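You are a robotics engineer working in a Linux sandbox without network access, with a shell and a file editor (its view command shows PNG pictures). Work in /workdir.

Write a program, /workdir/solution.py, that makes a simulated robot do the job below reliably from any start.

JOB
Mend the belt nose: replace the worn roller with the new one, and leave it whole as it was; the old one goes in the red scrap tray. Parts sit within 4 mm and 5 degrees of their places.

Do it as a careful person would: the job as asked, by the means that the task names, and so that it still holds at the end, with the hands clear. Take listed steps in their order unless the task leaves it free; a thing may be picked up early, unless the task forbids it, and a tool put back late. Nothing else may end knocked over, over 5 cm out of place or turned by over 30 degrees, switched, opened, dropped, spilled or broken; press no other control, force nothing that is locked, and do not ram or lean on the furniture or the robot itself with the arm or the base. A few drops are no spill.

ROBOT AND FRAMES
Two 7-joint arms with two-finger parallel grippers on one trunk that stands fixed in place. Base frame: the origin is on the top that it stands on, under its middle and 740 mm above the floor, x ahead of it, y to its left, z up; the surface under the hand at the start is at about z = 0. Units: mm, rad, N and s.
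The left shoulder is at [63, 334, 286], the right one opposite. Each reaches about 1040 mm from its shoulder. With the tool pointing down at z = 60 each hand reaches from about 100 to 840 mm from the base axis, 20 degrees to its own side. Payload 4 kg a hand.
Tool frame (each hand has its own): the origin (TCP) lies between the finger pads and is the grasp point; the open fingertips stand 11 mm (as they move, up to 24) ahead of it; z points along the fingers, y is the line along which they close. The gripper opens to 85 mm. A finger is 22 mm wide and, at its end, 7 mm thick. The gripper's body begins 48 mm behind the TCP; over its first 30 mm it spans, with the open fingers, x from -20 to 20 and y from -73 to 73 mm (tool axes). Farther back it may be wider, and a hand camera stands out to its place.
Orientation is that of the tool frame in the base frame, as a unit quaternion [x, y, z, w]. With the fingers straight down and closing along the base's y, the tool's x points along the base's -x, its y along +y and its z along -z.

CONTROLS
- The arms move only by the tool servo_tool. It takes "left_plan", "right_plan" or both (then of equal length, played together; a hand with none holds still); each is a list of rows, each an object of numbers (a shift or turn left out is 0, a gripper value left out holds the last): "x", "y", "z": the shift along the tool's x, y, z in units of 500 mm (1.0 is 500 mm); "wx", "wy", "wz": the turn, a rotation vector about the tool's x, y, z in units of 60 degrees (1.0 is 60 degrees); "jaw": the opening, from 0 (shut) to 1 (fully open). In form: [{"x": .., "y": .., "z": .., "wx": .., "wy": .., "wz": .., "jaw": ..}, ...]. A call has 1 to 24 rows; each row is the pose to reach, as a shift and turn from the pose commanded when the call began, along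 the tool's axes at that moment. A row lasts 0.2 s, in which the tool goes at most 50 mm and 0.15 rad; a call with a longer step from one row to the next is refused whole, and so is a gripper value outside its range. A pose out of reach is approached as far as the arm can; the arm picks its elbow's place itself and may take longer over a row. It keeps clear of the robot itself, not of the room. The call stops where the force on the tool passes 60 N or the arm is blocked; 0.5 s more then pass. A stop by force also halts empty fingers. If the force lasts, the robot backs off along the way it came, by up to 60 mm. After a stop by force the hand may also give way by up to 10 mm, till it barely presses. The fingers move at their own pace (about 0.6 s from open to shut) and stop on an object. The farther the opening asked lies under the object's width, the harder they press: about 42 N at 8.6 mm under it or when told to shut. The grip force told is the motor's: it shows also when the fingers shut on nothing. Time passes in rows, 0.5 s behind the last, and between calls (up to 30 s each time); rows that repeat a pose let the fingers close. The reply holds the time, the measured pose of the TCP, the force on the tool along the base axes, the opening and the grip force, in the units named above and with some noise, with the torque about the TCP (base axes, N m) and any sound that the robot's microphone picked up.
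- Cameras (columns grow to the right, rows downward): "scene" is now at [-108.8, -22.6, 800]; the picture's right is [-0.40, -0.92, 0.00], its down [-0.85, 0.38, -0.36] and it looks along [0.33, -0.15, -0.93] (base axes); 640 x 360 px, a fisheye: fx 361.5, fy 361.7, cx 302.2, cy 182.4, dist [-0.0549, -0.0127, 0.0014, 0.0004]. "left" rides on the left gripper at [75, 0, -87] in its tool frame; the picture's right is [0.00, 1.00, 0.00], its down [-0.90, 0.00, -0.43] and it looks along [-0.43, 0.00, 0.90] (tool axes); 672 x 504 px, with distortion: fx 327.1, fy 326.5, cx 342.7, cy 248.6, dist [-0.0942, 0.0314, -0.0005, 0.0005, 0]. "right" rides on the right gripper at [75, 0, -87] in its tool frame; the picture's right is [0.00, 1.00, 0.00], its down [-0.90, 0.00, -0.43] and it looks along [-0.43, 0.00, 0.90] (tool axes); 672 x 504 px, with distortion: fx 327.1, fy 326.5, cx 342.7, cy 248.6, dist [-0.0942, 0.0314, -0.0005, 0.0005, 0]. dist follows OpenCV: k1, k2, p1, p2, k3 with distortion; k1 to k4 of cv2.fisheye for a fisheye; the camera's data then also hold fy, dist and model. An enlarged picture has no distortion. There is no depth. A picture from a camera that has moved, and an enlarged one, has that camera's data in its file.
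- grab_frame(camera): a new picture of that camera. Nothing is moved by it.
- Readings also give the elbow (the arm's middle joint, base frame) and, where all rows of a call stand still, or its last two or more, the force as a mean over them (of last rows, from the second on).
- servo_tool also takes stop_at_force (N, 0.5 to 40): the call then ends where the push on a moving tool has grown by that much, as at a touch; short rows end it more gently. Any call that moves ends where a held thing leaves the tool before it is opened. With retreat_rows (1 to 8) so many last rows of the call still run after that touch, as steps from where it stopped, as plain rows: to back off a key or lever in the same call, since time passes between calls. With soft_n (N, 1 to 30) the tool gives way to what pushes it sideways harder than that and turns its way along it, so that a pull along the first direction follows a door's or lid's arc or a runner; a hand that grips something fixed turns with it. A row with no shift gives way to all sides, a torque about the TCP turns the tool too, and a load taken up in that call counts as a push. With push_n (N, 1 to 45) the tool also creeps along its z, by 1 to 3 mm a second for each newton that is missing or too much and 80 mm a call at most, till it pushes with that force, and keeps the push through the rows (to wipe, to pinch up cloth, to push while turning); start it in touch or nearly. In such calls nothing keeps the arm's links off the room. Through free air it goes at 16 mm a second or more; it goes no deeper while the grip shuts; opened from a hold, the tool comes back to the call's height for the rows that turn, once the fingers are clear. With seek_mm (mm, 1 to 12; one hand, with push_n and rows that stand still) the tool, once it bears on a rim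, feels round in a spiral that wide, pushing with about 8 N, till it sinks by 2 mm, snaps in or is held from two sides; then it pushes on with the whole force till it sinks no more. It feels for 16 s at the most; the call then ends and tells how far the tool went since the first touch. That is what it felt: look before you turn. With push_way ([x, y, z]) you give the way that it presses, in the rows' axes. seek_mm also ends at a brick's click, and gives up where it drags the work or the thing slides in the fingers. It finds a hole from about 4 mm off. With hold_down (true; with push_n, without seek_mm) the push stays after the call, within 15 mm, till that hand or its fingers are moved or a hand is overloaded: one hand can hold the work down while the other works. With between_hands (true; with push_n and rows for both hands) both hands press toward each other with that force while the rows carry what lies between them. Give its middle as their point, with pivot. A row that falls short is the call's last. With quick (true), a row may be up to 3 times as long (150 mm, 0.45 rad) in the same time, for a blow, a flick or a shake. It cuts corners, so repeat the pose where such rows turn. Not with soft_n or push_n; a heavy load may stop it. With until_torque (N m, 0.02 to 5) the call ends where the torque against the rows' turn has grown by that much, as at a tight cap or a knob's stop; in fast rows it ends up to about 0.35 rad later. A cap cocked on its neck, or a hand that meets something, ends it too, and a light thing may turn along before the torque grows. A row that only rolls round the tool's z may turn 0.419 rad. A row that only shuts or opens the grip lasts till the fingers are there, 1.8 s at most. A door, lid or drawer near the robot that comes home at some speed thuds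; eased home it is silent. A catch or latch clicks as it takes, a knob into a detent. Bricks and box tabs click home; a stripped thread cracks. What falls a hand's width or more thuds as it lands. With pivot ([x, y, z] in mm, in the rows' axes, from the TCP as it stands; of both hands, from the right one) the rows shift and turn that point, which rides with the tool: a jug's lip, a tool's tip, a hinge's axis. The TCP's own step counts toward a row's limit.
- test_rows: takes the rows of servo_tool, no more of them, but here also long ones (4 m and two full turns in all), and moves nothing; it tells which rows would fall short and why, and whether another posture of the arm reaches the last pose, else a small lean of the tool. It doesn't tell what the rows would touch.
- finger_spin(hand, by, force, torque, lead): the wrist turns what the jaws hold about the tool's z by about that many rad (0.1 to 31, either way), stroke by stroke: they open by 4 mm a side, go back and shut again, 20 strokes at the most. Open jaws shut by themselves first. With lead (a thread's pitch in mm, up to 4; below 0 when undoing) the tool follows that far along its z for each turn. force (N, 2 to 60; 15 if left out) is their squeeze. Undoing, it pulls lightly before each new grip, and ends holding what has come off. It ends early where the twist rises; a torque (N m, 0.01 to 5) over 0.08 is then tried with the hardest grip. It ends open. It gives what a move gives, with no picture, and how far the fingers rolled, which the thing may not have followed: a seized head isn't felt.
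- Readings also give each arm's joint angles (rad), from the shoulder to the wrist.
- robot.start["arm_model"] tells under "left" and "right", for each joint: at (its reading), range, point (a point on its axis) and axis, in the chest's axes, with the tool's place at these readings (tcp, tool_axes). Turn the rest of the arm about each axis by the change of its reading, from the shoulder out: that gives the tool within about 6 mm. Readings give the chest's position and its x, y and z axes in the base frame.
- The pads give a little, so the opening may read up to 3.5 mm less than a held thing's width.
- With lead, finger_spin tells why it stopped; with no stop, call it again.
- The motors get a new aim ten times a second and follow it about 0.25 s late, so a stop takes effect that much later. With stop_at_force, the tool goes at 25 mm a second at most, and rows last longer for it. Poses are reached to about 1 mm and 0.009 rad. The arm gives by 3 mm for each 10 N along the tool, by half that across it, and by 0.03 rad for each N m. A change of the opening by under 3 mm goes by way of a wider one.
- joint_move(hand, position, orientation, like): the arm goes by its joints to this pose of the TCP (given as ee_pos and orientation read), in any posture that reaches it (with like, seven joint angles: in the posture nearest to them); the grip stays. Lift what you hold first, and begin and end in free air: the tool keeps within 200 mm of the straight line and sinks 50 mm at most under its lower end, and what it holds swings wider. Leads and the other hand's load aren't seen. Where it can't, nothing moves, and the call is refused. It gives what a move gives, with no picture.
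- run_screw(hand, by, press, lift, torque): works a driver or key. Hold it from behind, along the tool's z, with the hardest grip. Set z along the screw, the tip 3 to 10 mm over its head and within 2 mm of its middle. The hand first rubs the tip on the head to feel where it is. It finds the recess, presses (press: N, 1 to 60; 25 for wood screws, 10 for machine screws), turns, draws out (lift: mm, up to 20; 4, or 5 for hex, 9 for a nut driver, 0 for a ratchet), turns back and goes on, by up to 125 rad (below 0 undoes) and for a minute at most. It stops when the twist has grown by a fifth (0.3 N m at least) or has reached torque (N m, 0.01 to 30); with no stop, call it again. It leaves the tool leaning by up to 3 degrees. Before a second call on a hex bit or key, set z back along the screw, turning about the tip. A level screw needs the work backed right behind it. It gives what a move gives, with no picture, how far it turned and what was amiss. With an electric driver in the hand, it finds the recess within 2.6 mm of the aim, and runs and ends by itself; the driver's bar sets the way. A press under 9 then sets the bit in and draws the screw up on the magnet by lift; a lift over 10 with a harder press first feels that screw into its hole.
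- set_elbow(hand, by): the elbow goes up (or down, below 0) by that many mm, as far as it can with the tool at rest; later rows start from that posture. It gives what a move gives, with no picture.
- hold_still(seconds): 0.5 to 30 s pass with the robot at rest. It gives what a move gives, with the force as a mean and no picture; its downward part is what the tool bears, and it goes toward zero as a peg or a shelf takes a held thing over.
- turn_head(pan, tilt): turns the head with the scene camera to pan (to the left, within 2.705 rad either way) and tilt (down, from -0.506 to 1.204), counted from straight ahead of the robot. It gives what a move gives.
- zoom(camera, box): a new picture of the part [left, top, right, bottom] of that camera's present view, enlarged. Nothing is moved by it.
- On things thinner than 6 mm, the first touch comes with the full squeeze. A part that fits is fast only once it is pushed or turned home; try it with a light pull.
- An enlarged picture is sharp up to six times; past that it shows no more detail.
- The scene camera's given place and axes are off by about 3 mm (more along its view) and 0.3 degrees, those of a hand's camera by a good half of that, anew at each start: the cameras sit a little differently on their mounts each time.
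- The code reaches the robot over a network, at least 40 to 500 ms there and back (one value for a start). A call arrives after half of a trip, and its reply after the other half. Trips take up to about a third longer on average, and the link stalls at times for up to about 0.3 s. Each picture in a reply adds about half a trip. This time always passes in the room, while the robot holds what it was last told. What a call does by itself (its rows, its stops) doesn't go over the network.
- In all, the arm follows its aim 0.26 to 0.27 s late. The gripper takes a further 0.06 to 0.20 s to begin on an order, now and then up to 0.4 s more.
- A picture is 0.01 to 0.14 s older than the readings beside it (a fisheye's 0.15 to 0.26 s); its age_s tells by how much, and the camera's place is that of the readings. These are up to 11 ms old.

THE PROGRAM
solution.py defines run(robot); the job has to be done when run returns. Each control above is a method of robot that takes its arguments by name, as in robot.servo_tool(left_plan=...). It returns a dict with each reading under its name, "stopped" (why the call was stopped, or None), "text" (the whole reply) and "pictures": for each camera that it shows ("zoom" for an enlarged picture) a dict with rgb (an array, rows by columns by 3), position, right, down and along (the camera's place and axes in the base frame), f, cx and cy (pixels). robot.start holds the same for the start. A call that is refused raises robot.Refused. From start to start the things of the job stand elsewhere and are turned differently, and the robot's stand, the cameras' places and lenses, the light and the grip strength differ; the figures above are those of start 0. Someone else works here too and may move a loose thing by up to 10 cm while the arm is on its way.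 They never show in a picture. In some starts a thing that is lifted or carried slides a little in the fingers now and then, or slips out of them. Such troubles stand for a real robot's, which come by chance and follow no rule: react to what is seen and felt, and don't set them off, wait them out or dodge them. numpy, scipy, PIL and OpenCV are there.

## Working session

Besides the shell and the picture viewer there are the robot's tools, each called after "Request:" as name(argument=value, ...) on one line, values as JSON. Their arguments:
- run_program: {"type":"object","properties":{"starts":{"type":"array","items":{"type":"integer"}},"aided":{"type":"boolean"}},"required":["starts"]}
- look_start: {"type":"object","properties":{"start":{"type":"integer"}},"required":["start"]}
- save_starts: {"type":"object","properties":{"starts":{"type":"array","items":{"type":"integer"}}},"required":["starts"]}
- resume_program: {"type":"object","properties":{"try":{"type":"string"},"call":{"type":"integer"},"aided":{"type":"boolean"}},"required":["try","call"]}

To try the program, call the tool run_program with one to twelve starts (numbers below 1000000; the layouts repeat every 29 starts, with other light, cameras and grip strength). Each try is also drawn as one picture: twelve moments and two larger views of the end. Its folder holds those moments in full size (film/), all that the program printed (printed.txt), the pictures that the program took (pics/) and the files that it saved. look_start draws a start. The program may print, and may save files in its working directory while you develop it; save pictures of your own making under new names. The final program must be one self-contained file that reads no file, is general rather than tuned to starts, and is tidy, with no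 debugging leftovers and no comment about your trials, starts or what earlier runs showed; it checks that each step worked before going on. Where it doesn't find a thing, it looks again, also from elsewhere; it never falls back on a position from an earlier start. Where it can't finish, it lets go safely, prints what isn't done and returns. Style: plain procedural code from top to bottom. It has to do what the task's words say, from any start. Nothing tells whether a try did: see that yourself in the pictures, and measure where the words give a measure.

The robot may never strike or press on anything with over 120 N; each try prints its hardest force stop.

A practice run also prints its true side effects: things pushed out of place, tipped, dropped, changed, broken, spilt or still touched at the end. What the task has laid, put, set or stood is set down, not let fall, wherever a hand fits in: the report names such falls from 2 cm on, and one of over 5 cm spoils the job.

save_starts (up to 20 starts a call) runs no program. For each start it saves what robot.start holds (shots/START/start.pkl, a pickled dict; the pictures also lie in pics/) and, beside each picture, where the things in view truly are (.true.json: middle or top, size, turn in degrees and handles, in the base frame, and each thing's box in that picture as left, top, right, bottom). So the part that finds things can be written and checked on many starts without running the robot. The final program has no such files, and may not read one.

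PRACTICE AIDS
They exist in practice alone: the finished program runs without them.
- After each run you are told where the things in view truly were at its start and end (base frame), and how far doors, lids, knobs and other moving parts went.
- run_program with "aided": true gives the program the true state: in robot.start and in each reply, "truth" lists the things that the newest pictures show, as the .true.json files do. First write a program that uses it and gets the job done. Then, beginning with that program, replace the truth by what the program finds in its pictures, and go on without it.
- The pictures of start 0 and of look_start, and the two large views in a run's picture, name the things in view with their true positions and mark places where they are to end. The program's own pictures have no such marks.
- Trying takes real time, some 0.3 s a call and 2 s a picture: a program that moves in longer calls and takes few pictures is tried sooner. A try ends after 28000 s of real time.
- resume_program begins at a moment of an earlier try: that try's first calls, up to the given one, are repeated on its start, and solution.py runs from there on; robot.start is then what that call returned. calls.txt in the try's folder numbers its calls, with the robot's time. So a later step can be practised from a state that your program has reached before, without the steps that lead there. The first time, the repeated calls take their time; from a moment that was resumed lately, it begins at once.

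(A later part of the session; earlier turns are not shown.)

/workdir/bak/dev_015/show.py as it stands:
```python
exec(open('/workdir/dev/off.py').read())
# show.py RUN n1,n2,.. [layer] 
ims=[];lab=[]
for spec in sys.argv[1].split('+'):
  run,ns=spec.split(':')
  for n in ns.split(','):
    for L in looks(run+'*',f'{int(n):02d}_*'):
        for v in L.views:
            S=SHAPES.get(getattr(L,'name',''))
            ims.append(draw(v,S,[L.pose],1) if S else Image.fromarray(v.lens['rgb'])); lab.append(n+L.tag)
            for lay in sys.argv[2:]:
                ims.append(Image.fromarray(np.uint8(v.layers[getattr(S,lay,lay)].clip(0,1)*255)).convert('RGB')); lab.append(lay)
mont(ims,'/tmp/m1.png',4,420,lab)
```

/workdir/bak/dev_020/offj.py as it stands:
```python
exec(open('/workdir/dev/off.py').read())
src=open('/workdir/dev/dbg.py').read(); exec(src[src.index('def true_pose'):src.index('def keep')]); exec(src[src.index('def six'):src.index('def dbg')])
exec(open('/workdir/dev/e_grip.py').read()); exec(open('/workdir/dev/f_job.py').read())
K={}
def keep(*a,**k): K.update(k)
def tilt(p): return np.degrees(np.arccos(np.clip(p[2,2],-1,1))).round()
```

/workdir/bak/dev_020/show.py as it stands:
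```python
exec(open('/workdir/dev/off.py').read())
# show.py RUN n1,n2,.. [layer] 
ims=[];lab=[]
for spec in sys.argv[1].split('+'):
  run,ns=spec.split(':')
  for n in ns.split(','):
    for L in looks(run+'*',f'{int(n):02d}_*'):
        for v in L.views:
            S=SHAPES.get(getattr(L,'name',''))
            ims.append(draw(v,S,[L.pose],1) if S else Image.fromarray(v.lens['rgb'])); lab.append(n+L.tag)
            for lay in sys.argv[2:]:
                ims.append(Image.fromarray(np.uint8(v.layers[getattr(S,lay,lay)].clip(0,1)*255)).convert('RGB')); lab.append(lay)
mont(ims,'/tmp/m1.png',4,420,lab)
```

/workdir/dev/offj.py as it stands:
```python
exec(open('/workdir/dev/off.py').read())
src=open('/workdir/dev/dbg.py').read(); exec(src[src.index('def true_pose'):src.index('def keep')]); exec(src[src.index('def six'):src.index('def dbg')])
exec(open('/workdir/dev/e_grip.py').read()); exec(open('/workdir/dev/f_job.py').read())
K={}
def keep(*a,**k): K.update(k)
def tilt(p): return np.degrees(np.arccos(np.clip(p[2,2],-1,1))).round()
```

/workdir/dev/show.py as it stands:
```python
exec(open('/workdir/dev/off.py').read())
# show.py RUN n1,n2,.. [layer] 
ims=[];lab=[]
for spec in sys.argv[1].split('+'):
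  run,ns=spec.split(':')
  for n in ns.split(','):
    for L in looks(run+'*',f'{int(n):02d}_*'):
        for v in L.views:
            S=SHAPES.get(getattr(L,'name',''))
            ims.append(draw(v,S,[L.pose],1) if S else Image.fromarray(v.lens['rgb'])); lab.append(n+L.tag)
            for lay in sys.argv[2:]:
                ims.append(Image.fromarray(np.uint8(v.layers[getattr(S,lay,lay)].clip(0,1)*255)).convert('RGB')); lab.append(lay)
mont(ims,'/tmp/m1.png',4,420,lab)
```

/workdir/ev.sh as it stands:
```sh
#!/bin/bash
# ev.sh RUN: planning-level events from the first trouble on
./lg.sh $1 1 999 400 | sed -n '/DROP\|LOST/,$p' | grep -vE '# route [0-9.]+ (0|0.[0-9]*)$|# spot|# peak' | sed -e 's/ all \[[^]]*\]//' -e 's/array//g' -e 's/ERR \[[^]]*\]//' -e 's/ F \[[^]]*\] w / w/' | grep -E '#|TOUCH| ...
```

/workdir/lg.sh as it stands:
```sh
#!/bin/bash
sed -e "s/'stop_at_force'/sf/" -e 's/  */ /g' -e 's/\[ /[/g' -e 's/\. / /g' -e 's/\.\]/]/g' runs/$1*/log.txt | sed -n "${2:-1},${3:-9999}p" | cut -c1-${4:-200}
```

```bash
cd /workdir && export OMP_NUM_THREADS=1; python3 dev/tall.py new_roller 017,020,023 2.2 | cut -c1-190; python3 dev/tall.py tray 020,023 5 | cut -c1-190;  python3 dev/tall.py clip 017,023 2.5 | cut -c1-190
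```

```text
017_start145/look04 id [-6.1 0.5 1.9 -0.4] old [-6.1 0.5 1.9 -0.4] [(1, 97, 95, 94, 1.0)] 3.1
017_start146/look04 id [0. 3.1 0.3 0.5] old [0. 3.1 0.3 0.5] [(1, 91, 91, 89, 1.0)] 3.6
017_start148/look04 id [4. 0.1 1.5 0.3] old [4.1 0.2 1.8 0.2] [(1, 90, 93, 90, 1.0)] 4.1
017_start148/look34 id [ 1.4 1.4 -9. 0.1] old [ 8.2 1.8 -15.8 1. ] [(0, 59, 59, 61, 1.0), (1, 85, 82, 86, 1.0)] 11.3
017_start149/look04 id [ 1.5 -2.8 -2. 0.1] old [ 1.5 -2.9 -2.8 0.1] [(1, 84, 88, 84, 1.0)] 3.0
017_start150/look04 id [-2.8 -0.8 -1.8 -0.3] old [-2.8 -0.8 -1.8 -0.3] [(1, 87, 86, 84, 1.0)] 3.0
017_start151/look04 id [ 4.8 -3.7 0.1 -0.7] old [ 4.9 -3.8 -0.2 -0.7] [(1, 83, 89, 86, 1.0)] 3.5
017_start155/look04 id [ 1.7 -4.9 -2.1 0.2] old [ 1.9 -4.7 -1.3 0.2] [(1, 89, 89, 88, 1.0)] 3.8
017_start156/look04 id [-1.1 -0.4 4. 0.2] old [-1. -0.4 4. 0.2] [(1, 75, 89, 88, 1.0)] 3.7
017_start157/look04 id [ 2.4 -1.5 -0.7 -0. ] old [ 2.4 -1.6 -0.9 -0.1] [(1, 91, 90, 89, 1.0)] 4.1
017_start158/look04 id [-1.7 5.3 2.2 -0.1] old [-1.7 5.4 2.4 -0. ] [(1, 86, 91, 87, 1.0)] 3.9
017_start158/look24 ck [-9.3 1.1 1.4 0.3] old [-10.9 1.1 1.6 0.3] [(1, 60, 96, 96, 1.0)] 3.1
020_start174/look04 id [-1.3 -1.1 2.1 -0.3] old [-1.4 -1.1 2.3 -0.3] [(1, 92, 91, 89, 1.0)] 3.8
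020_start175/look04 id [-2.9 3.5 -2.2 0.3] old [-2.9 3.5 -2.1 0.3] [(1, 89, 86, 88, 1.0)] 4.3
020_start176/look04 id [ 3.1 -1.2 0.9 0.3] old [ 3.2 -0.8 2.1 0.4] [(1, 95, 90, 90, 1.0)] 3.1
020_start177/look04 id [2.5 3.8 3.4 0.3] old [2.5 3.9 3.4 0.3] [(1, 88, 94, 91, 1.0)] 3.0
020_start179/look04 id [-0.7 -5. -3.5 0.2] old [-0.7 -5. -3.4 0.2] [(1, 85, 85, 83, 1.0)] 3.3
020_start180/look04 id [ 3.6 -1.7 -0.6 -0.5] old [ 3.7 -1.7 -0.6 -0.5] [(1, 82, 88, 85, 1.0)] 4.1
020_start183/look04 id [-3.8 0.3 2. -0.3] old [-3.8 0.6 3.1 -0.2] [(1, 94, 90, 91, 1.0)] 3.6
020_start184/look04 id [-4.5 -1.6 -0.1 -0.1] old [-4.5 -1.6 -0.1 -0.1] [(1, 87, 87, 86, 1.0)] 4.1
023_start232/look27 id [ 0.3 -1. -2.7 0.5] old [ 0.3 -1. -2.6 0.5] [(1, 91, 87, 88, 0.9)] 4.8
023_start233/look04 id [ 5.1 -0.1 2.8 0.3] old [ 5.1 -0.1 2.7 0.3] [(1, 86, 87, 85, 1.0)] 4.4
023_start233/look21 id [-0.7 -0.1 -2.8 -0.6] old [-0.7 -0.1 -2.6 -0.6] [(1, 86, 92, 89, 1.0)] 4.2
023_start233/look22 ck [ 1.9 -0.5 -0.8 -0.4] old [-6.7 -0.4 0.1 -0.4] [(1, 89, 97, 86, 1.0)] 3.3
023_start234/look04 id [-1.5 -6.7 -0.3 0.5] old [-1.5 -6.7 -0.4 0.5] [(1, 95, 92, 91, 1.0)] 3.4
023_start236/look24 id [-0.3 0.3 -2.4 0. ] old [-0.3 0.3 -2.4 0. ] [(1, 92, 88, 89, 0.9)] 2.7
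023_start237/look04 id [-2.3 -1.9 -1.2 0. ] old [-2.2 -2.2 -2.4 0.1] [(1, 88, 85, 85, 1.0)] 2.6
023_start238/look04 id [ 4.1 -2.3 -0.6 0.3] old [ 4.2 -2.2 -0.2 0.3] [(1, 88, 90, 88, 1.0)] 3.7
023_start242/look04 id [1.6 6.1 3. 0.1] old [1.6 6.2 3. 0.2] [(1, 84, 89, 85, 1.0)] 2.7
023_start243/look04 id [-0.6 3.3 3.1 -0.1] old [-0.6 3.3 3.1 -0.1] [(1, 76, 80, 78, 1.0), (0, 75, 83, 81, 1.0)] 8.8
023_start243/look20 ck [-0.7 0.2 0.9 0.1] old [-0.7 0.5 2.4 -0.2] [(1, 69, 82, 70, 1.0), (0, 68, 73, 73, 1.0)] 6.1
109 second trial 0.09 second taken 0.02 cpu 3.4779816513761466
020_start180/look03 id [ 5.1 -0.3 0. -0.2] old [ 5.1 -0.4 0. -0.3] [(1, 54, 53, 52, 1.0), (0, 39, 55, 49, 1.0)] 0.3
023_start238/look03 id [ 6.1 -2.8 0. -0.4] old [ 6.1 -2.8 0. -0.6] [(1, 46, 59, 47, 1.0), (0, 48, 59, 48, 1.0)] 0.3
023_start244/look03 id [ 5.1 -1.1 0. -0. ] old [ 5.5 -1.1 0. -0. ] [(1, 78, 51, 50, 1.0), (0, 78, 50, 48, 1.0)] 0.2
72 second trial 0.97 second taken 0.01 cpu 0.40138888888888885
017_start147/look11 ck [ 0.1 -0.9 -0.7 1. ] old [-2. 1.4 -2. 7. ] [(0, 69, 50, 59, 0.9), (1, 92, 64, 72, 0.9)] 0.8
017_start147/look13 ck [-2.3 1.1 -1.6 8.5] old [ 0.9 -0.9 0.4 2.5] [(0, 66, 50, 59, 0.9), (1, 87, 68, 69, 0.8)] 1.0
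017_start147/look15 ck [ 0.3 -0.7 -0.7 1. ] old [-2.1 1.7 -2.4 7.5] [(0, 69, 49, 58, 0.9), (1, 93, 61, 69, 0.9)] 0.7
017_start147/look17 ck [-2.3 1.3 -1.6 8.5] old [ 0.9 -0.7 0.3 3. ] [(0, 68, 50, 58, 0.9), (1, 82, 67, 69, 0.8)] 0.5
017_start148/look23 ck [ 167.9 -192.8 -8. 50.5] old [ 168.9 -192.5 -6.2 49. ] [(1, 95, 98, 94, 1.0)] 0.2
017_start148/look39 ck [ 145.4 -200.1 -7.6 50.5] old [ 145.1 -201.7 -7.2 50. ] [(1, 94, 79, 89, 1.0)] 0.3
017_start148/look42 ck [ 145.8 -184.4 -1.1 0. ] old [ 145.4 -184.5 -1.3 0. ] [(1, 94, 71, 75, 1.0), (0, 95, 77, 81, 1.0)] 0.7
017_start148/look43 id [ 146.2 -183.8 -12.1 88.5] old [ 145.9 -184.9 0.7 0.5] [(0, 49, 40, 41, 1.0), (1, 52, 87, 64, 1.0)] 4.2
017_start148/look44 ck [ 146.8 -185. -1.3 0. ] old [ 146.3 -184. -0.2 0. ] [(1, 88, 90, 90, 1.0)] 0.2
017_start148/look48 id [ -0.1 -1. -15.3 85.5] old [ 1. -1.1 -0.6 2. ] [(0, 51, 74, 49, 1.0), (1, 89, 87, 69, 1.0)] 3.5
017_start150/look10 id [-0.5 0.5 1.2 -0.5] old [-1.1 1.9 6.4 5. ] [(1, 97, 92, 91, 1.0)] 3.2
017_start150/look11 ck [-0.2 0.2 -0.5 -0.5] old [-0.3 1.9 3.9 9. ] [(1, 91, 76, 76, 1.0)] 0.2
017_start150/look12 id [-0.2 -0.4 1. -0.5] old [-0.6 -0.8 0.8 -3. ] [(1, 96, 98, 93, 1.0)] 2.7
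017_start150/look13 ck None old [ 0.5 0.5 -0.3 0.5] [(0, 90, 40, 48, 1.0), (0, 80, 43, 52, 1.0)] 0.6
017_start150/look14 id [-0.4 -0.3 1.2 -0.5] old [-0.7 -0.6 1.4 -4. ] [(1, 95, 97, 91, 1.0)] 3.5
017_start150/look15 ck None old [ 1.1 -0.4 -0.4 -2.5] [(0, 84, 42, 51, 1.0), (0, 79, 42, 50, 1.0)] 0.7
017_start150/look16 id [-0.2 -0.4 0.9 -0.5] old [-0.5 -0.7 1.1 -3.5] [(1, 97, 97, 91, 1.0)] 3.1
017_start150/look17 ck None old [ 0.3 0.3 -0.3 1. ] [(0, 75, 46, 55, 1.0), (0, 76, 46, 55, 1.0)] 0.6
017_start150/look18 id [-0.2 -0.3 1. -0.5] old [-0.5 -0.6 1.2 -3.5] [(1, 96, 97, 91, 1.0)] 3.1
017_start150/look19 ck None old [ 0.6 -0.8 -0.8 -2.5] [(0, 87, 41, 49, 1.0), (0, 80, 45, 54, 1.0)] 0.5
017_start150/look20 id [-0.3 -0.5 1.1 -0.5] old [-0.8 -0.7 1.2 -4. ] [(1, 96, 97, 90, 1.0)] 3.6
017_start150/look21 ck None old [ 1.2 -0.6 -0.8 -2.5] [(0, 78, 39, 48, 1.0), (0, 75, 44, 54, 1.0)] 0.8
017_start150/look22 id [-0.3 -0.5 1. -0.5] old [-0.6 -0.7 1.2 -4. ] [(1, 96, 97, 90, 1.0)] 3.6
017_start150/look23 ck None old [ 0.4 0.5 -0.3 0.5] [(0, 76, 40, 50, 1.0), (0, 75, 40, 49, 1.0)] 0.7
017_start150/look24 id [-0.1 -0.2 0.8 -0.5] old [-0.5 -0.4 1. -3.5] [(1, 96, 98, 92, 1.0)] 3.3
017_start151/look16 id [0.4 0.4 1.7 0. ] old [0.5 0.4 2.6 0.5] [(1, 94, 97, 92, 1.0)] 2.7
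017_start155/look13 id [ 1. -1.6 -3.4 -0.5] old [ 2.4 -2.1 -7.2 -4. ] [(1, 90, 89, 86, 1.0)] 3.0
017_start155/look14 ck [-0.1 -0.1 -1.2 -0.5] old [ 2.4 0.4 -3.7 -5.5] [(1, 82, 95, 92, 0.9)] 0.2
017_start155/look15 id [ 0.2 -1.2 0.7 -0.5] old [ 0.2 -1.6 1.4 -5. ] [(1, 95, 99, 94, 1.0)] 3.3
017_start155/look16 ck [-0.2 -0.4 -1. -0.5] old [-0.6 -0.1 -1. -3.5] [(1, 96, 97, 97, 0.8)] 0.2
017_start155/look17 ck [-0.4 -0.4 -1. -0.5] old [-1. -0.6 -0.1 -4. ] [(1, 98, 98, 98, 1.0)] 0.2
017_start155/look18 ck [ 0.1 -0.2 -0.9 -0.5] old [-0.5 -0.6 0. -3.5] [(1, 98, 98, 98, 1.0)] 0.2
017_start155/look19 ck [ 0.2 -0. -1.1 -0.5] old [-0.5 -0.3 -0.1 -3.5] [(1, 98, 98, 98, 0.9)] 0.2
017_start155/look21 id [-0.5 -0.8 3. -0.5] old [-0. -1.6 2. -4. ] [(1, 97, 99, 96, 1.0)] 3.1
017_start156/look15 id [-0.6 1.2 1.5 -0.5] old [-0.7 0.4 2.5 -9.5] [(1, 84, 98, 81, 1.0)] 2.7
023_start232/look14 ck [-105.4 107.3 0.4 0. ] old [-105.4 107.3 0.4 0. ] [(1, 73, 95, 79, 1.0)] 0.2
023_start232/look32 id [-99.9 92.1 1.5 0. ] old [-99.9 92.1 1.3 0. ] [(1, 92, 98, 94, 1.0)] 2.6
023_start232/look33 ck [-99.5 92.1 0.6 0. ] old [-99.5 92.1 0.5 0. ] [(1, 86, 95, 92, 1.0)] 0.2
023_start234/look24 id [-1.8 1.3 3.6 0. ] old [-1.1 0.9 2. 0. ] [(1, 92, 98, 91, 1.0)] 2.5
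023_start234/look30 ck [90.2 82.2 -0.3 0. ] old [90.3 82.2 -0.3 0. ] [(1, 97, 95, 95, 1.0)] 0.2
023_start234/look31 ck [90.5 82.3 -0.3 0. ] old [90.5 82.4 -0.4 0. ] [(1, 86, 88, 87, 1.0)] 0.2
023_start234/look32 id [75.9 67. -5.5 50.5] old [75.4 67.1 -5.9 50.5] [(1, 57, 61, 60, 1.0), (1, 90, 90, 82, 1.0)] 4.8
023_start234/look33 ck [76.5 67.8 -6.8 50.5] old [76.4 67.8 -6.9 50.5] [(1, 92, 76, 78, 0.8), (0, 91, 80, 83, 0.8)] 0.5
023_start234/look36 ck [180.3 19.7 -0.3 0. ] old [180.3 19.7 -0.3 0. ] [(1, 96, 98, 98, 1.0)] 0.2
023_start234/look37 ck [180.6 20.6 -0.1 0. ] old [180.6 20.6 -0.1 0. ] [(1, 86, 86, 86, 1.0)] 0.1
023_start234/look52 ck None old [ 0.2 -1. -0.1 0. ] [(0, 35, 27, 36, 0.5), (0, 36, 29, 39, 0.5)] 0.9
023_start235/look13 id [ 7.1 -7. -15.3 54.5] old [ 8.1 -7.9 -15.3 50.5] [(0, 58, 67, 54, 1.0), (1, 59, 72, 61, 1.0)] 4.1
023_start236/look34 ck None old [-0.5 0.1 -0.9 0. ] [(0, 92, 42, 51, 1.0), (0, 91, 42, 51, 1.0)] 0.7
023_start236/look35 id [-1. 4. -4.6 87. ] old [-0.4 0.3 1. 0. ] [(0, 47, 83, 74, 1.0), (1, 52, 84, 80, 1.0)] 5.1
023_start242/look13 id [-0.3 -0.7 0.6 0. ] old [ -2.9 -3.6 2.7 -39.5] [(1, 94, 97, 95, 1.0)] 3.8
023_start242/look19 id [-0.3 -0.3 1.6 0. ] old [ -8.9 -5.3 6.7 -39.5] [(1, 97, 98, 94, 1.0)] 3.6
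023_start246/look13 id [-122.7 99.4 1.4 0. ] old [-122.6 99.5 1.1 0. ] [(1, 83, 93, 93, 1.0)] 3.6
023_start246/look14 ck [-122.8 100.4 0.7 1. ] old [-123. 100.8 0.5 0. ] [(1, 69, 88, 61, 1.0), (1, 91, 89, 90, 1.0)] 0.8
266 second trial 0.23 second taken 0.11 cpu 1.0026315789473683
```

```bash
cd /workdir && ./ev.sh 023_start236 | grep -A14 "DROP .* clip" | cut -c1-150; ./ev.sh 023_start235 | head -9 | cut -c1-150; python3 dev/show.py '023_start236:34,35+023_start235:13+023_start234:52+017_start150:13+017_start148:48'
```

```text
 # DROP far clip 1 8 [298 -405.9 73.1]
t=57.2 [334.1 -382.6 107.1] e=0.1/0.003 w19.7 0.1 [keep [337 -440 10] 135.0 102]
 # LOST far clip
 # tumbles [([335.2, -435.8, 16 ]), ([335.2, -434.3, 19.7])] 2 [182.8 182.3 181.8 180.1 178.7 178.3] [101 98 93.9 105.5 99.8 104 ]
 # 10 fit far clip sr d [0.5 -2.1 1.4 0 -3.3 0.6] sup [97 76 76] fill 0.84  
 # grip far clip DETOUR 49.0 61 at [0 15.7 6.4] dir [-0 -10 1] lean 5.0 16.0
 # 11 fit far clip sr d [-0.2 -1.4 0.9 0 0 0 ] sup [87 57 69] fill 0.78  
 # tumbles [([334.8, -436.6, 16 ]), ([334.7, -435.6, 19.6])] 2 [183.4 183 182.8 181.9 181.3 178.9] [92.2 98 106.6 72.4 101.8 102.1]
 # 12 fit far clip sr d [-0.3 -1.9 1.7 -0 -2.2 0.4] sup [97 93 84] fill 0.87  
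 # grip far clip DETOUR 49.0 61 at [0 15.7 6.4] dir [-0 -10 1] lean 5.0 16.0
t=97.4 [332.1 -434.8 73.1] e=0.4/0.000 w49.2 42.2 {sf: 25} [keep in hand [8.6 0.2 17.4] tilt 102]
 # park [505.3 -627.9 13 ] -20.0 12.1 13.7
 # park [565.3 -547.9 13 ] -20.0 12.21 13.81
 # park [605.3 -367.9 13 ] 0.0 12.4 13.73
 # park [605.3 -467.9 13 ] -20.0 12.53 14.13
 # DROP near clip 0 18 [94.3 -214 73.7]
 # LOST near clip
 # tumbles [([104.6, -225 , 16 ]), ([99 , -218.7, 56.1])] 2 [214.2 213.2 211.4 210.4 209.8 209.6] [102 105.9 110.9 114.7 112.2 106.4]
 # 13 fit near clip sr d [-0.2 2.3 0.6 -0 -0.8 0.2] sup [56 66 53] fill 1.0  
 # 14 fit near clip sr d [1.1 3.1 -0.3 6.7 -1.1 -3.4] sup [62 71 61] fill 1.0  
 # grip near clip DETOUR 49.0 61 at [0 15.9 -9.7] dir [-0 -7 7] lean 29.0 32.56
 # 15 fit near clip sr d [-0.6 3.1 -2.3 -0.3 -1.2 -3.2] sup [59 56 49] fill 0.87  
 # tumbles [([110.6, -219.3, 16 ]), ([98.4, -217.9, 58 ])] 2 [205.5 204 204 203.4 201.9 201 ] [97.8 104.6 101.6 98.6 101.6 110.7]
 # 16 fit near clip sr d [0.2 -5.5 3.3 0 1.9 -0.4] sup [49 68 55] fill 1.0  
```

View /tmp/m1.png

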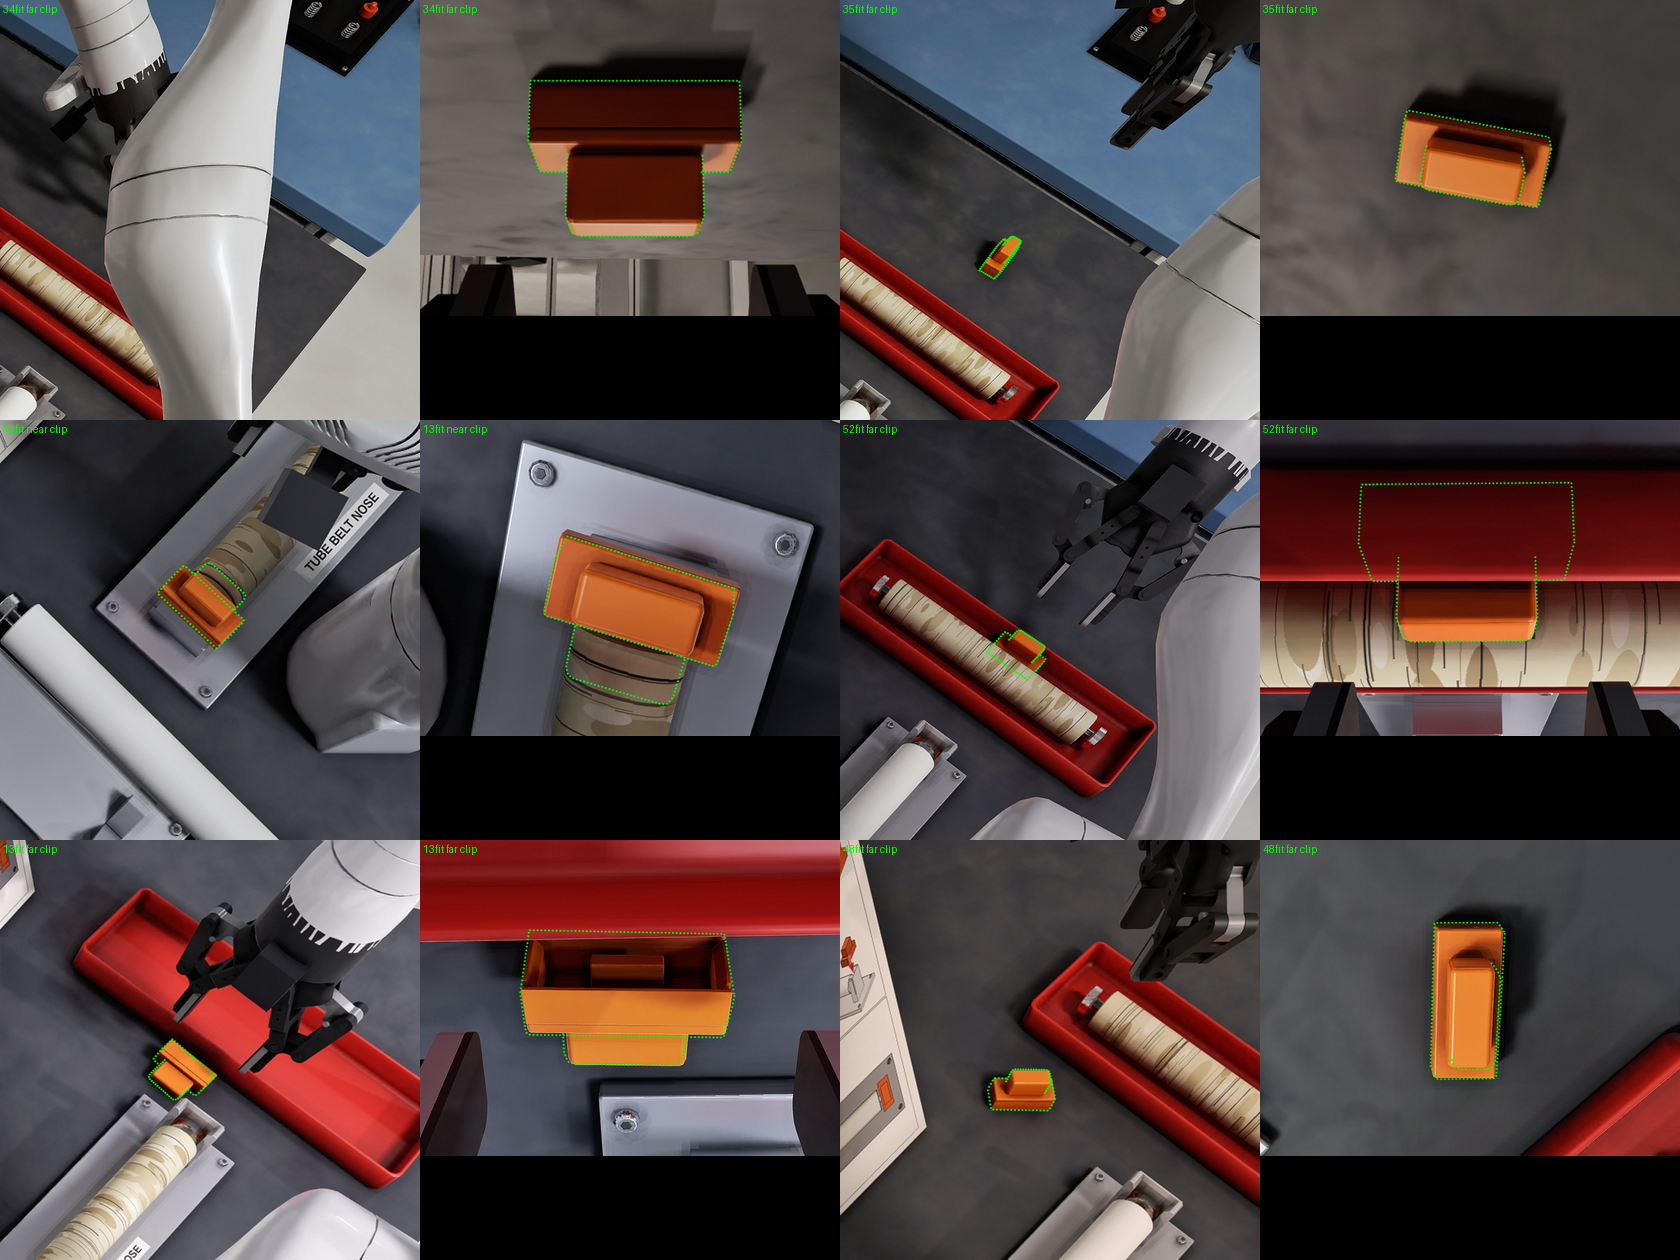

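```bash
cd /workdir && ls && cat build.sh && wc -l dev/*.py && cat dev/a_head.py dev/b_plan.py
```

```text
__pycache__
bak
build.sh
dev
ev.sh
lg.sh
mont.py
pics
runs
shots
show.sh
solution.py
start0
sum.sh
#!/bin/bash
# ./build.sh          -> debug build;  ./build.sh final -> without the debug lines;  ./build.sh FILE -> debug build plus FILE
cd /workdir
if [ "$1" = final ]; then
  cat dev/a_head.py dev/b_plan.py dev/c_move.py dev/d_see.py dev/e_grip.py dev/f_job.py | grep -vE '^\s*(dbg|log|keep|track)\(' > solution.py
else
  cat dev/a_head.py dev/dbg.py dev/b_plan.py dev/c_move.py dev/d_see.py dev/e_grip.py dev/f_job.py ${1:+dev/$1} > solution.py
fi
python3 -m py_compile solution.py
   101 dev/a_head.py
   221 dev/b_plan.py
    53 dev/bench.py
    98 dev/c_move.py
   433 dev/d_see.py
    51 dev/dbg.py
    18 dev/e1.py
    30 dev/e2.py
    63 dev/e3.py
    12 dev/e4.py
   162 dev/e_grip.py
     5 dev/ed.py
   385 dev/f_job.py
    28 dev/kin.py
    61 dev/lib0.py
    36 dev/off.py
     6 dev/offj.py
     7 dev/offp.py
    21 dev/pic.py
    11 dev/refit.py
    13 dev/show.py
    19 dev/t_drop.py
   100 dev/t_job.py
    13 dev/t_off.py
    37 dev/t_rows.py
    35 dev/tall.py
    32 dev/tfit.py
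    25 dev/theld.py
    17 dev/tsurvey.py
  2093 total
"""Mend the belt nose: clips off, worn roller into the scrap tray, new roller in, clips on.

The arm that stands next to the nose does all the work, leaning its hand where the
work lies too close to its shoulder. Poses are 4x4 matrices in the base frame, in mm.
"""
import re
from contextlib import suppress
from functools import partial
from itertools import chain, product
from types import SimpleNamespace

import cv2
import numpy as np
from scipy.ndimage import gaussian_filter1d, maximum_filter1d
from scipy.optimize import differential_evolution, least_squares
from scipy.spatial import ConvexHull
from scipy.spatial.transform import Rotation

# Parts. A roller's frame has x along its axis; a clip's frame lies in the middle of its
# mouth, with x along its long side; the nose's frame lies on the table, x along the roller.
RADIUS, BODY, TIP, BEARING = 18.0, 118.0, 134.0, 13.0
AXLE_Z, CRADLE_Z = 40.0, 30.0
POST_X, CLIP_Z = 132.25, 54.0
CAP, TAB = (24.5, 10.5, 0.0, 16.0), (16.0, 7.0, 16.0, 34.0)   # half x, half y, foot, top
NOSE, CRADLE = (158.0, 46.0), (109.0, 35.0)                   # the plates' half sizes
TRAY, TRAY_FLOOR, TRAY_RIM = (165.0, 50.0), 4.0, 30.0
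LEAFLET = (210.0, 96.0, 265.0)                                # half width, half depth, ridge

UP = np.array([0.0, 0.0, 1.0])
FINGERS_DOWN = np.diag([1.0, -1.0, -1.0, 1.0])
HALF_TURN = np.diag([-1.0, -1.0, 1.0, 1.0])
ROLLERS = WORN, NEW = "worn roller", "new roller"
CLIPS = "far clip", "near clip"

job = SimpleNamespace()   # the robot, its newest readings and what is known of the things


class GiveUp(Exception):
    """The job can't be taken any further."""


class Blocked(GiveUp):
    """The hand can't get to a pose."""


class Lost(Exception):
    """The part has left the fingers."""


# ---------------------------------------------------------------- poses

def shift(x=0.0, y=0.0, z=0.0):
    pose = np.eye(4)
    pose[:3, 3] = x, y, z
    return pose


def turn(x=0.0, y=0.0, z=0.0):
    pose = np.eye(4)
    pose[:3, :3] = Rotation.from_rotvec([x, y, z]).as_matrix()
    return pose


def placed(x, y, z, yaw):
    return shift(x, y, z) @ turn(z=yaw)


def yaw_of(pose):
    return np.arctan2(pose[1, 0], pose[0, 0])


def wrap(angle, period=2 * np.pi):
    return (angle + period / 2) % period - period / 2


def apply(pose, points):
    return np.asarray(points, float) @ pose[:3, :3].T + pose[:3, 3]


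def gap(a, b):
    """Distance and angle between two poses."""
    return (np.linalg.norm(a[:3, 3] - b[:3, 3]),
            Rotation.from_matrix(a[:3, :3].T @ b[:3, :3]).magnitude())


DRAWN_BACK = shift(z=-45)   # the hand just before it takes a part, and just after it has left one
POSTS = {name: placed(x, 0, CLIP_Z, np.pi / 2) for name, x in zip(CLIPS, (POST_X, -POST_X))}
ON_ITS_SIDE = shift(z=13.0) @ turn(x=np.radians(101))   # a clip, on the edges of its cap and its tab
ON_ITS_HEAD = shift(z=TAB[3]) @ turn(x=np.pi)
STEADY = np.array([UP, ON_ITS_SIDE[2, :3], (0.9, 0, -0.43), -UP])   # which way is up for a clip at rest


def straight(a, b, step=40.0, swing=0.12):
    """Poses from a (left out) to b on a straight line."""
    distance, angle = gap(a, b)
    count = max(1, int(np.ceil(max(distance / step, angle / swing))))
    spin = Rotation.from_matrix(a[:3, :3].T @ b[:3, :3]).as_rotvec()
    return [shift(*(b[:3, 3] - a[:3, 3]) * k) @ a @ turn(*spin * k)
            for k in np.arange(1, count + 1) / count]


# ---------------------------------------------------------------- reach and clearance

def read_build():
    """The arms' shoulders and link lengths, and where the hand cameras ride."""
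    start = job.robot.start
    chest, axes = np.array(start["chest position"]), np.array(start["chest axes"])
    job.shoulders, job.roll_signs = {}, {}
    for hand, model in start["arm_model"].items():
        joints = chest + np.array([*model["point"], model["tcp"]]) @ axes
        job.shoulders[hand] = np.append(joints[0, :2], joints[1, 2])
        job.links = np.linalg.norm(np.diff(joints[1::2], axis=0), axis=1)
        job.roll_signs[hand] = np.sign(np.dot(model["axis"][6], model["tool_axes"][2]))


def choose_arm():
    """Take the arm whose shoulder is nearest to the nose; the other one stays as it is."""
    nose = job.places["nose"][:3, 3]
    job.hand, idle = sorted(job.shoulders, key=lambda hand: np.linalg.norm(job.shoulders[hand] - nose))
    job.shoulder, job.home = job.shoulders[job.hand], tool()
    job.idle_joints = np.array([job.shoulders[idle] * [1, 1, 0], job.shoulders[idle], job.reading[idle + "_elbow"],
                                apply(tool(idle), [0, 0, -job.links[2]]), tool(idle)[:3, 3]])


def posture(poses):
    """Wrist, elbow, wrist distance and the three wrist angles, with the elbow on top."""
    upper, fore, hand = job.links
    wrist = poses[:, :3, 3] - hand * poses[:, :3, 2]
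    line = wrist - job.shoulder
    span = np.linalg.norm(line, axis=1)
    out = line * [1, 1, 0] / np.linalg.norm(line[:, :2], axis=1)[:, None]
    rise = np.arcsin(line[:, 2] / span) + np.arccos(
        np.clip((upper ** 2 + span ** 2 - fore ** 2) / (2 * upper * span), -1, 1))
    elbow = job.shoulder + upper * (np.cos(rise)[:, None] * out + np.sin(rise)[:, None] * UP)
    along = (wrist - elbow) / np.linalg.norm(wrist - elbow, axis=1)[:, None]
    across = np.cross(out, UP)
    seen = np.stack([np.cross(across, along), across, along], axis=1) @ poses[:, :3, :3]
    angles = (np.arctan2(-seen[:, 1, 2], -seen[:, 0, 2]), np.arccos(np.clip(seen[:, 2, 2], -1, 1)),
              np.arctan2(-seen[:, 2, 1], seen[:, 2, 0]))
    return wrist, elbow, span, angles


def fingertip(opening):
    """How far the fingertips stand ahead of the TCP."""
    return 24.2 - 57 + np.sqrt(57 ** 2 - (opening / 2 - 5) ** 2)


def hand_balls(opening):
    """The hand as balls (x, y, z, radius) in the tool frame."""
    pad, tip = opening / 2, fingertip(opening)
    pairs = [(8, pad + 4, tip - 3, 3.5), (-8, pad + 4, tip - 3, 3.5), (0, pad + 7, tip - 22, 11),
             (0, pad + 19, tip - 50, 15), (0, 50, -68, 22), (88, 14, -88, 10), (62, 14, -100, 12),
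             (90, 12, -108, 14), (62, 28, -158, 26)]
    middle = [(0, 0, -72, 24), (0, 0, -115, 42), (0, 0, -170, 46), (0, 0, -235, 46),
              (0, 0, -305, 52), (-52, 0, -105, 28)]
    return np.array(pairs + [(x, -y, z, r) for x, y, z, r in pairs] + middle, float)


def carried(pose, balls):
    return np.column_stack([apply(pose, balls[:, :3]), balls[:, 3]])


def moving_balls(jaw=0.0):
    """The hand and what it holds, with some room for sliding, as balls in the tool frame."""
    balls = hand_balls(max(jaw, opening()))
    if not job.held:
        return balls
    part = ([(x, 0, -2 - abs(x) / 20, RADIUS + 8) for x in np.linspace(10 - TIP, TIP - 10, 11)]
            if job.held in ROLLERS else [(x, 0, 10, 16) for x in (-15, 0, 15)] + [(0, 0, 22, 16)])
    return np.vstack([balls, carried(np.linalg.inv(job.grip), np.array(part))])


def robot_balls():
    """Both arms and hands, as they stand now, as balls in the base frame."""
    balls = []
    for hand, shoulder in job.shoulders.items():
        joints = np.array([shoulder * [1, 1, 0], shoulder, job.reading[hand + "_elbow"],
                           apply(tool(hand), [0, 0, -job.links[2]])])
        balls += [[*point, 48] for a, b in zip(joints, joints[1:]) for point in np.linspace(a, b, 12)]
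        balls += list(carried(tool(hand), hand_balls(job.reading[hand + "_gripper_width"])))
    return np.array(balls)


def rod(a, b, radius):
    """A solid is a box (pose, half sizes) rounded off by a radius."""
    a, b = np.asarray(a, float), np.asarray(b, float)
    spin = Rotation.align_vectors([b - a], [UP])[0].as_rotvec()
    return shift(*(a + b) / 2) @ turn(*spin), (0, 0, np.linalg.norm(b - a) / 2), radius


def bulk(name):
    """A thing as solids in its own frame, grown by the room it should be given."""
    if name in ROLLERS:
        return [(shift(), (TIP - 14, 0, 0), RADIUS)]
    if name in CLIPS:
        return [(shift(z=TAB[3] / 2), (*CAP[:2], TAB[3] / 2), 4)]
    if name == "nose":
        return [(shift(), (*NOSE, 6), 0)] + [(shift(x, 0, 31), (8, 21, 31), 3) for x in (-POST_X, POST_X)]
    if name == "cradle":
        return [(shift(), (*CRADLE, 6), 0)] + [(shift(x), (7, 22, 23), 2) for x in (-75, 75)]
    if name == "tray":
        return ([(shift(), (*TRAY, TRAY_FLOOR), 0)]
                + [(shift(0, side * (TRAY[1] - 2)), (TRAY[0], 2, TRAY_RIM), 2) for side in (-1, 1)]
                + [(shift(side * (TRAY[0] - 2)), (2, TRAY[1], TRAY_RIM), 2) for side in (-1, 1)])
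    width, depth, height = LEAFLET
    return [(shift(0, side * depth / 2, height / 2) @ turn(x=side * np.arctan2(depth, height)),
             (width, 0, np.hypot(depth, height) / 2), 18) for side in (-1, 1)]


def solids(without=None):
    """What the arm must keep clear of: the trunk, the other arm and the things on the table."""
    trunk = [rod((0, 0, 0), (0, 0, 35), 56), (shift(-18, 0, 95), (92, 30, 13), 8),
             rod((-8, 0, 100), (-160, 0, 750), 32)]
    return (trunk + [rod(a, b, 75) for a, b in zip(job.idle_joints, job.idle_joints[1:])]
            + [(pose @ local, half, radius) for name, pose in job.places.items() if name not in (without, job.held)
               for local, half, radius in bulk(name)])


def distance_to(solid, points):
    pose, half, radius = solid
    outside = np.abs((points - pose[:3, 3]) @ pose[:3, :3]) - half
    return (np.linalg.norm(np.maximum(outside, 0), axis=-1)
            + np.minimum(outside.max(axis=-1), 0) - radius)


def over(value, scale):
    return (np.maximum(value, 0) / scale) ** 2


def stretch(poses):
    """How near each pose comes to the limits of the arm's joints: 0 if it is easy, about 1 if tight."""
    wrist, _, span, (swivel, bend, roll) = posture(poses)
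    x, y = (wrist - job.shoulder)[:, :2].T
    return (over(264 - span, 9) + over(248 - span, 1) + over(span - 700, 12)
            + over(0.32 - bend, 0.15) + over(bend - 1.8, 0.1) + over(bend - 1.95, 0.02)
            + over(np.abs(swivel) - 1.0, 0.5) + over(np.abs(roll) - 2.4, 0.2) + over(np.abs(roll) - 2.85, 0.03)
            + over(80 - np.hypot(x, y), 20) + over(np.abs(np.arctan2(y, x)) - 2.5, 0.06))


def strain(poses, balls, without=None):
    """For each pose: 0 if it is easy and clear, about 1 if tight, large if it can't be taken or has failed."""
    poses = np.asarray(poses)
    wrist, elbow, _, _ = posture(poses)
    cost = stretch(poses)
    for balk in job.balks:
        cost += 20 * np.exp(-(((poses - balk) * [3, 3, 3, 0.03]) ** 2).sum(axis=(1, 2)))
    points = np.einsum("nij,mj->nmi", poses[:, :3, :3], balls[:, :3]) + poses[:, None, :3, 3]
    radii = balls[:, 3]
    cost += over(2 - (points[..., 2] - radii).min(axis=1), 1)
    column = rod(job.shoulder * [1, 1, 0], job.shoulder + 20 * UP, 54)
    cost += over(3 - (distance_to(column, points) - radii).min(axis=1), 4)
    forearm = np.stack([wrist + (elbow - wrist) * k for k in (0.25, 0.5, 0.75, 1.0)], axis=1)
    points, radii = np.concatenate([points, forearm], axis=1), np.append(radii, [50] * 4)
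    for solid in solids(without):
        cost += over(3 - (distance_to(solid, points) - radii).min(axis=1), 2)
    return cost


def strain_at_grip(poses, balls, without=None):
    """The same for poses that the hand must also be able to draw back from."""
    return np.maximum(strain(poses, balls, without), strain(poses @ DRAWN_BACK, balls, without))


def to_polar(pose, roll):
    """A pose as bearing, distance and height from the arm's foot, lean and wrist roll."""
    x, y = pose[:2, 3] - job.shoulder[:2]
    bearing = np.arctan2(y, x)
    local = turn(z=-bearing) @ pose
    axis = np.cross(-UP, local[:3, 2])
    lean = axis / max(np.linalg.norm(axis), 1e-9) * np.arccos(np.clip(-local[2, 2], -1, 1))
    twist = yaw_of(FINGERS_DOWN @ turn(*-lean) @ local)
    return np.array([bearing, np.hypot(x, y), pose[2, 3], lean[0], lean[1], roll + wrap(twist - roll)])


def from_polar(values):
    bearing, distance, height, lean_x, lean_y, twist = values.T
    poses = np.tile(np.eye(4), (len(values), 1, 1))
    poses[:, :3, :3] = (Rotation.from_rotvec(np.outer(bearing, UP))
                        * Rotation.from_rotvec(np.column_stack([lean_x, lean_y, 0 * height]))
                        * Rotation.from_rotvec(np.outer(-twist, UP))).as_matrix() @ FINGERS_DOWN[:3, :3]
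    poses[:, :3, 3] = np.column_stack([distance * np.cos(bearing), distance * np.sin(bearing), height])
    return shift(*job.shoulder[:2]) @ poses


def sweep(stops, step):
    """Poses, a step apart at most, that lead round the arm's foot through polar stops (the first left out)."""
    values = []
    for a, b in zip(stops, stops[1:]):
        change = 8 * np.diff(from_polar(np.linspace(a, b, 9))[:, :3], axis=0)
        length = max(np.linalg.norm(change[..., 3], axis=1).max(), 210 * np.linalg.norm(change[..., :3], axis=(1, 2)).max())
        values += list(np.linspace(a, b, 1 + int(np.ceil(length / step)))[1:])
    return from_polar(np.array(values or stops[-1:]))


def route(goal, balls, patience=400):
    """A short clear way from the present pose to a goal: its cost and poses.

    Plain ways (up, round and down) come first; if the best of them is tight, it is bent till it gets easier.
    """
    def consider(inner):
        poses = sweep([start, *inner, end], 15)
        if len(poses) / 15 < best.cost:
            costs = strain([tool(), *poses], balls)
            tight = max(0, costs.max() - max(costs[0], costs[-1]))
            cost = len(poses) / 15 + tight + np.log1p(costs.sum() / 20)
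            if cost < best.cost:
                best.cost, best.tight, best.inner = cost, tight, inner

    start = to_polar(tool(), job.roll_signs[job.hand] * job.reading[job.hand + "_joint angles"][6])
    end = to_polar(goal, posture(goal[None])[3][2][0])
    best, random = SimpleNamespace(cost=np.inf), np.random.default_rng(len(job.balks))
    asides = [(0, 0), (0, 35), (0, -35), (35 / start[1], 0), (-35 / start[1], 0)]
    for rise, (turned, out), bulge in product((0, 25, 50, 80, 120, 180, 260), asides, (0, -50, 50)):
        first, last = start + [turned, out, 0, 0, 0, turned], end.copy()
        first[2], last[2] = np.maximum([start[2], end[2]], min(start[2], end[2]) + rise)
        consider(np.array([first, (first + last) / 2 + [0, bulge, 0, 0, 0, 0], last]))
    for _ in range(patience):
        if best.tight > 1:
            bends = random.normal(size=(3, 6)) * (0.4, 100, 100, 0.5, 0.5, 0.8) * (random.random((3, 6)) < 0.3)
            consider(best.inner + bends * random.random() ** 2)
    dbg("route", round(best.cost, 2), round(best.tight, 2))
    return best.cost, sweep([start, *best.inner, end], 23 if job.held else 35)
```

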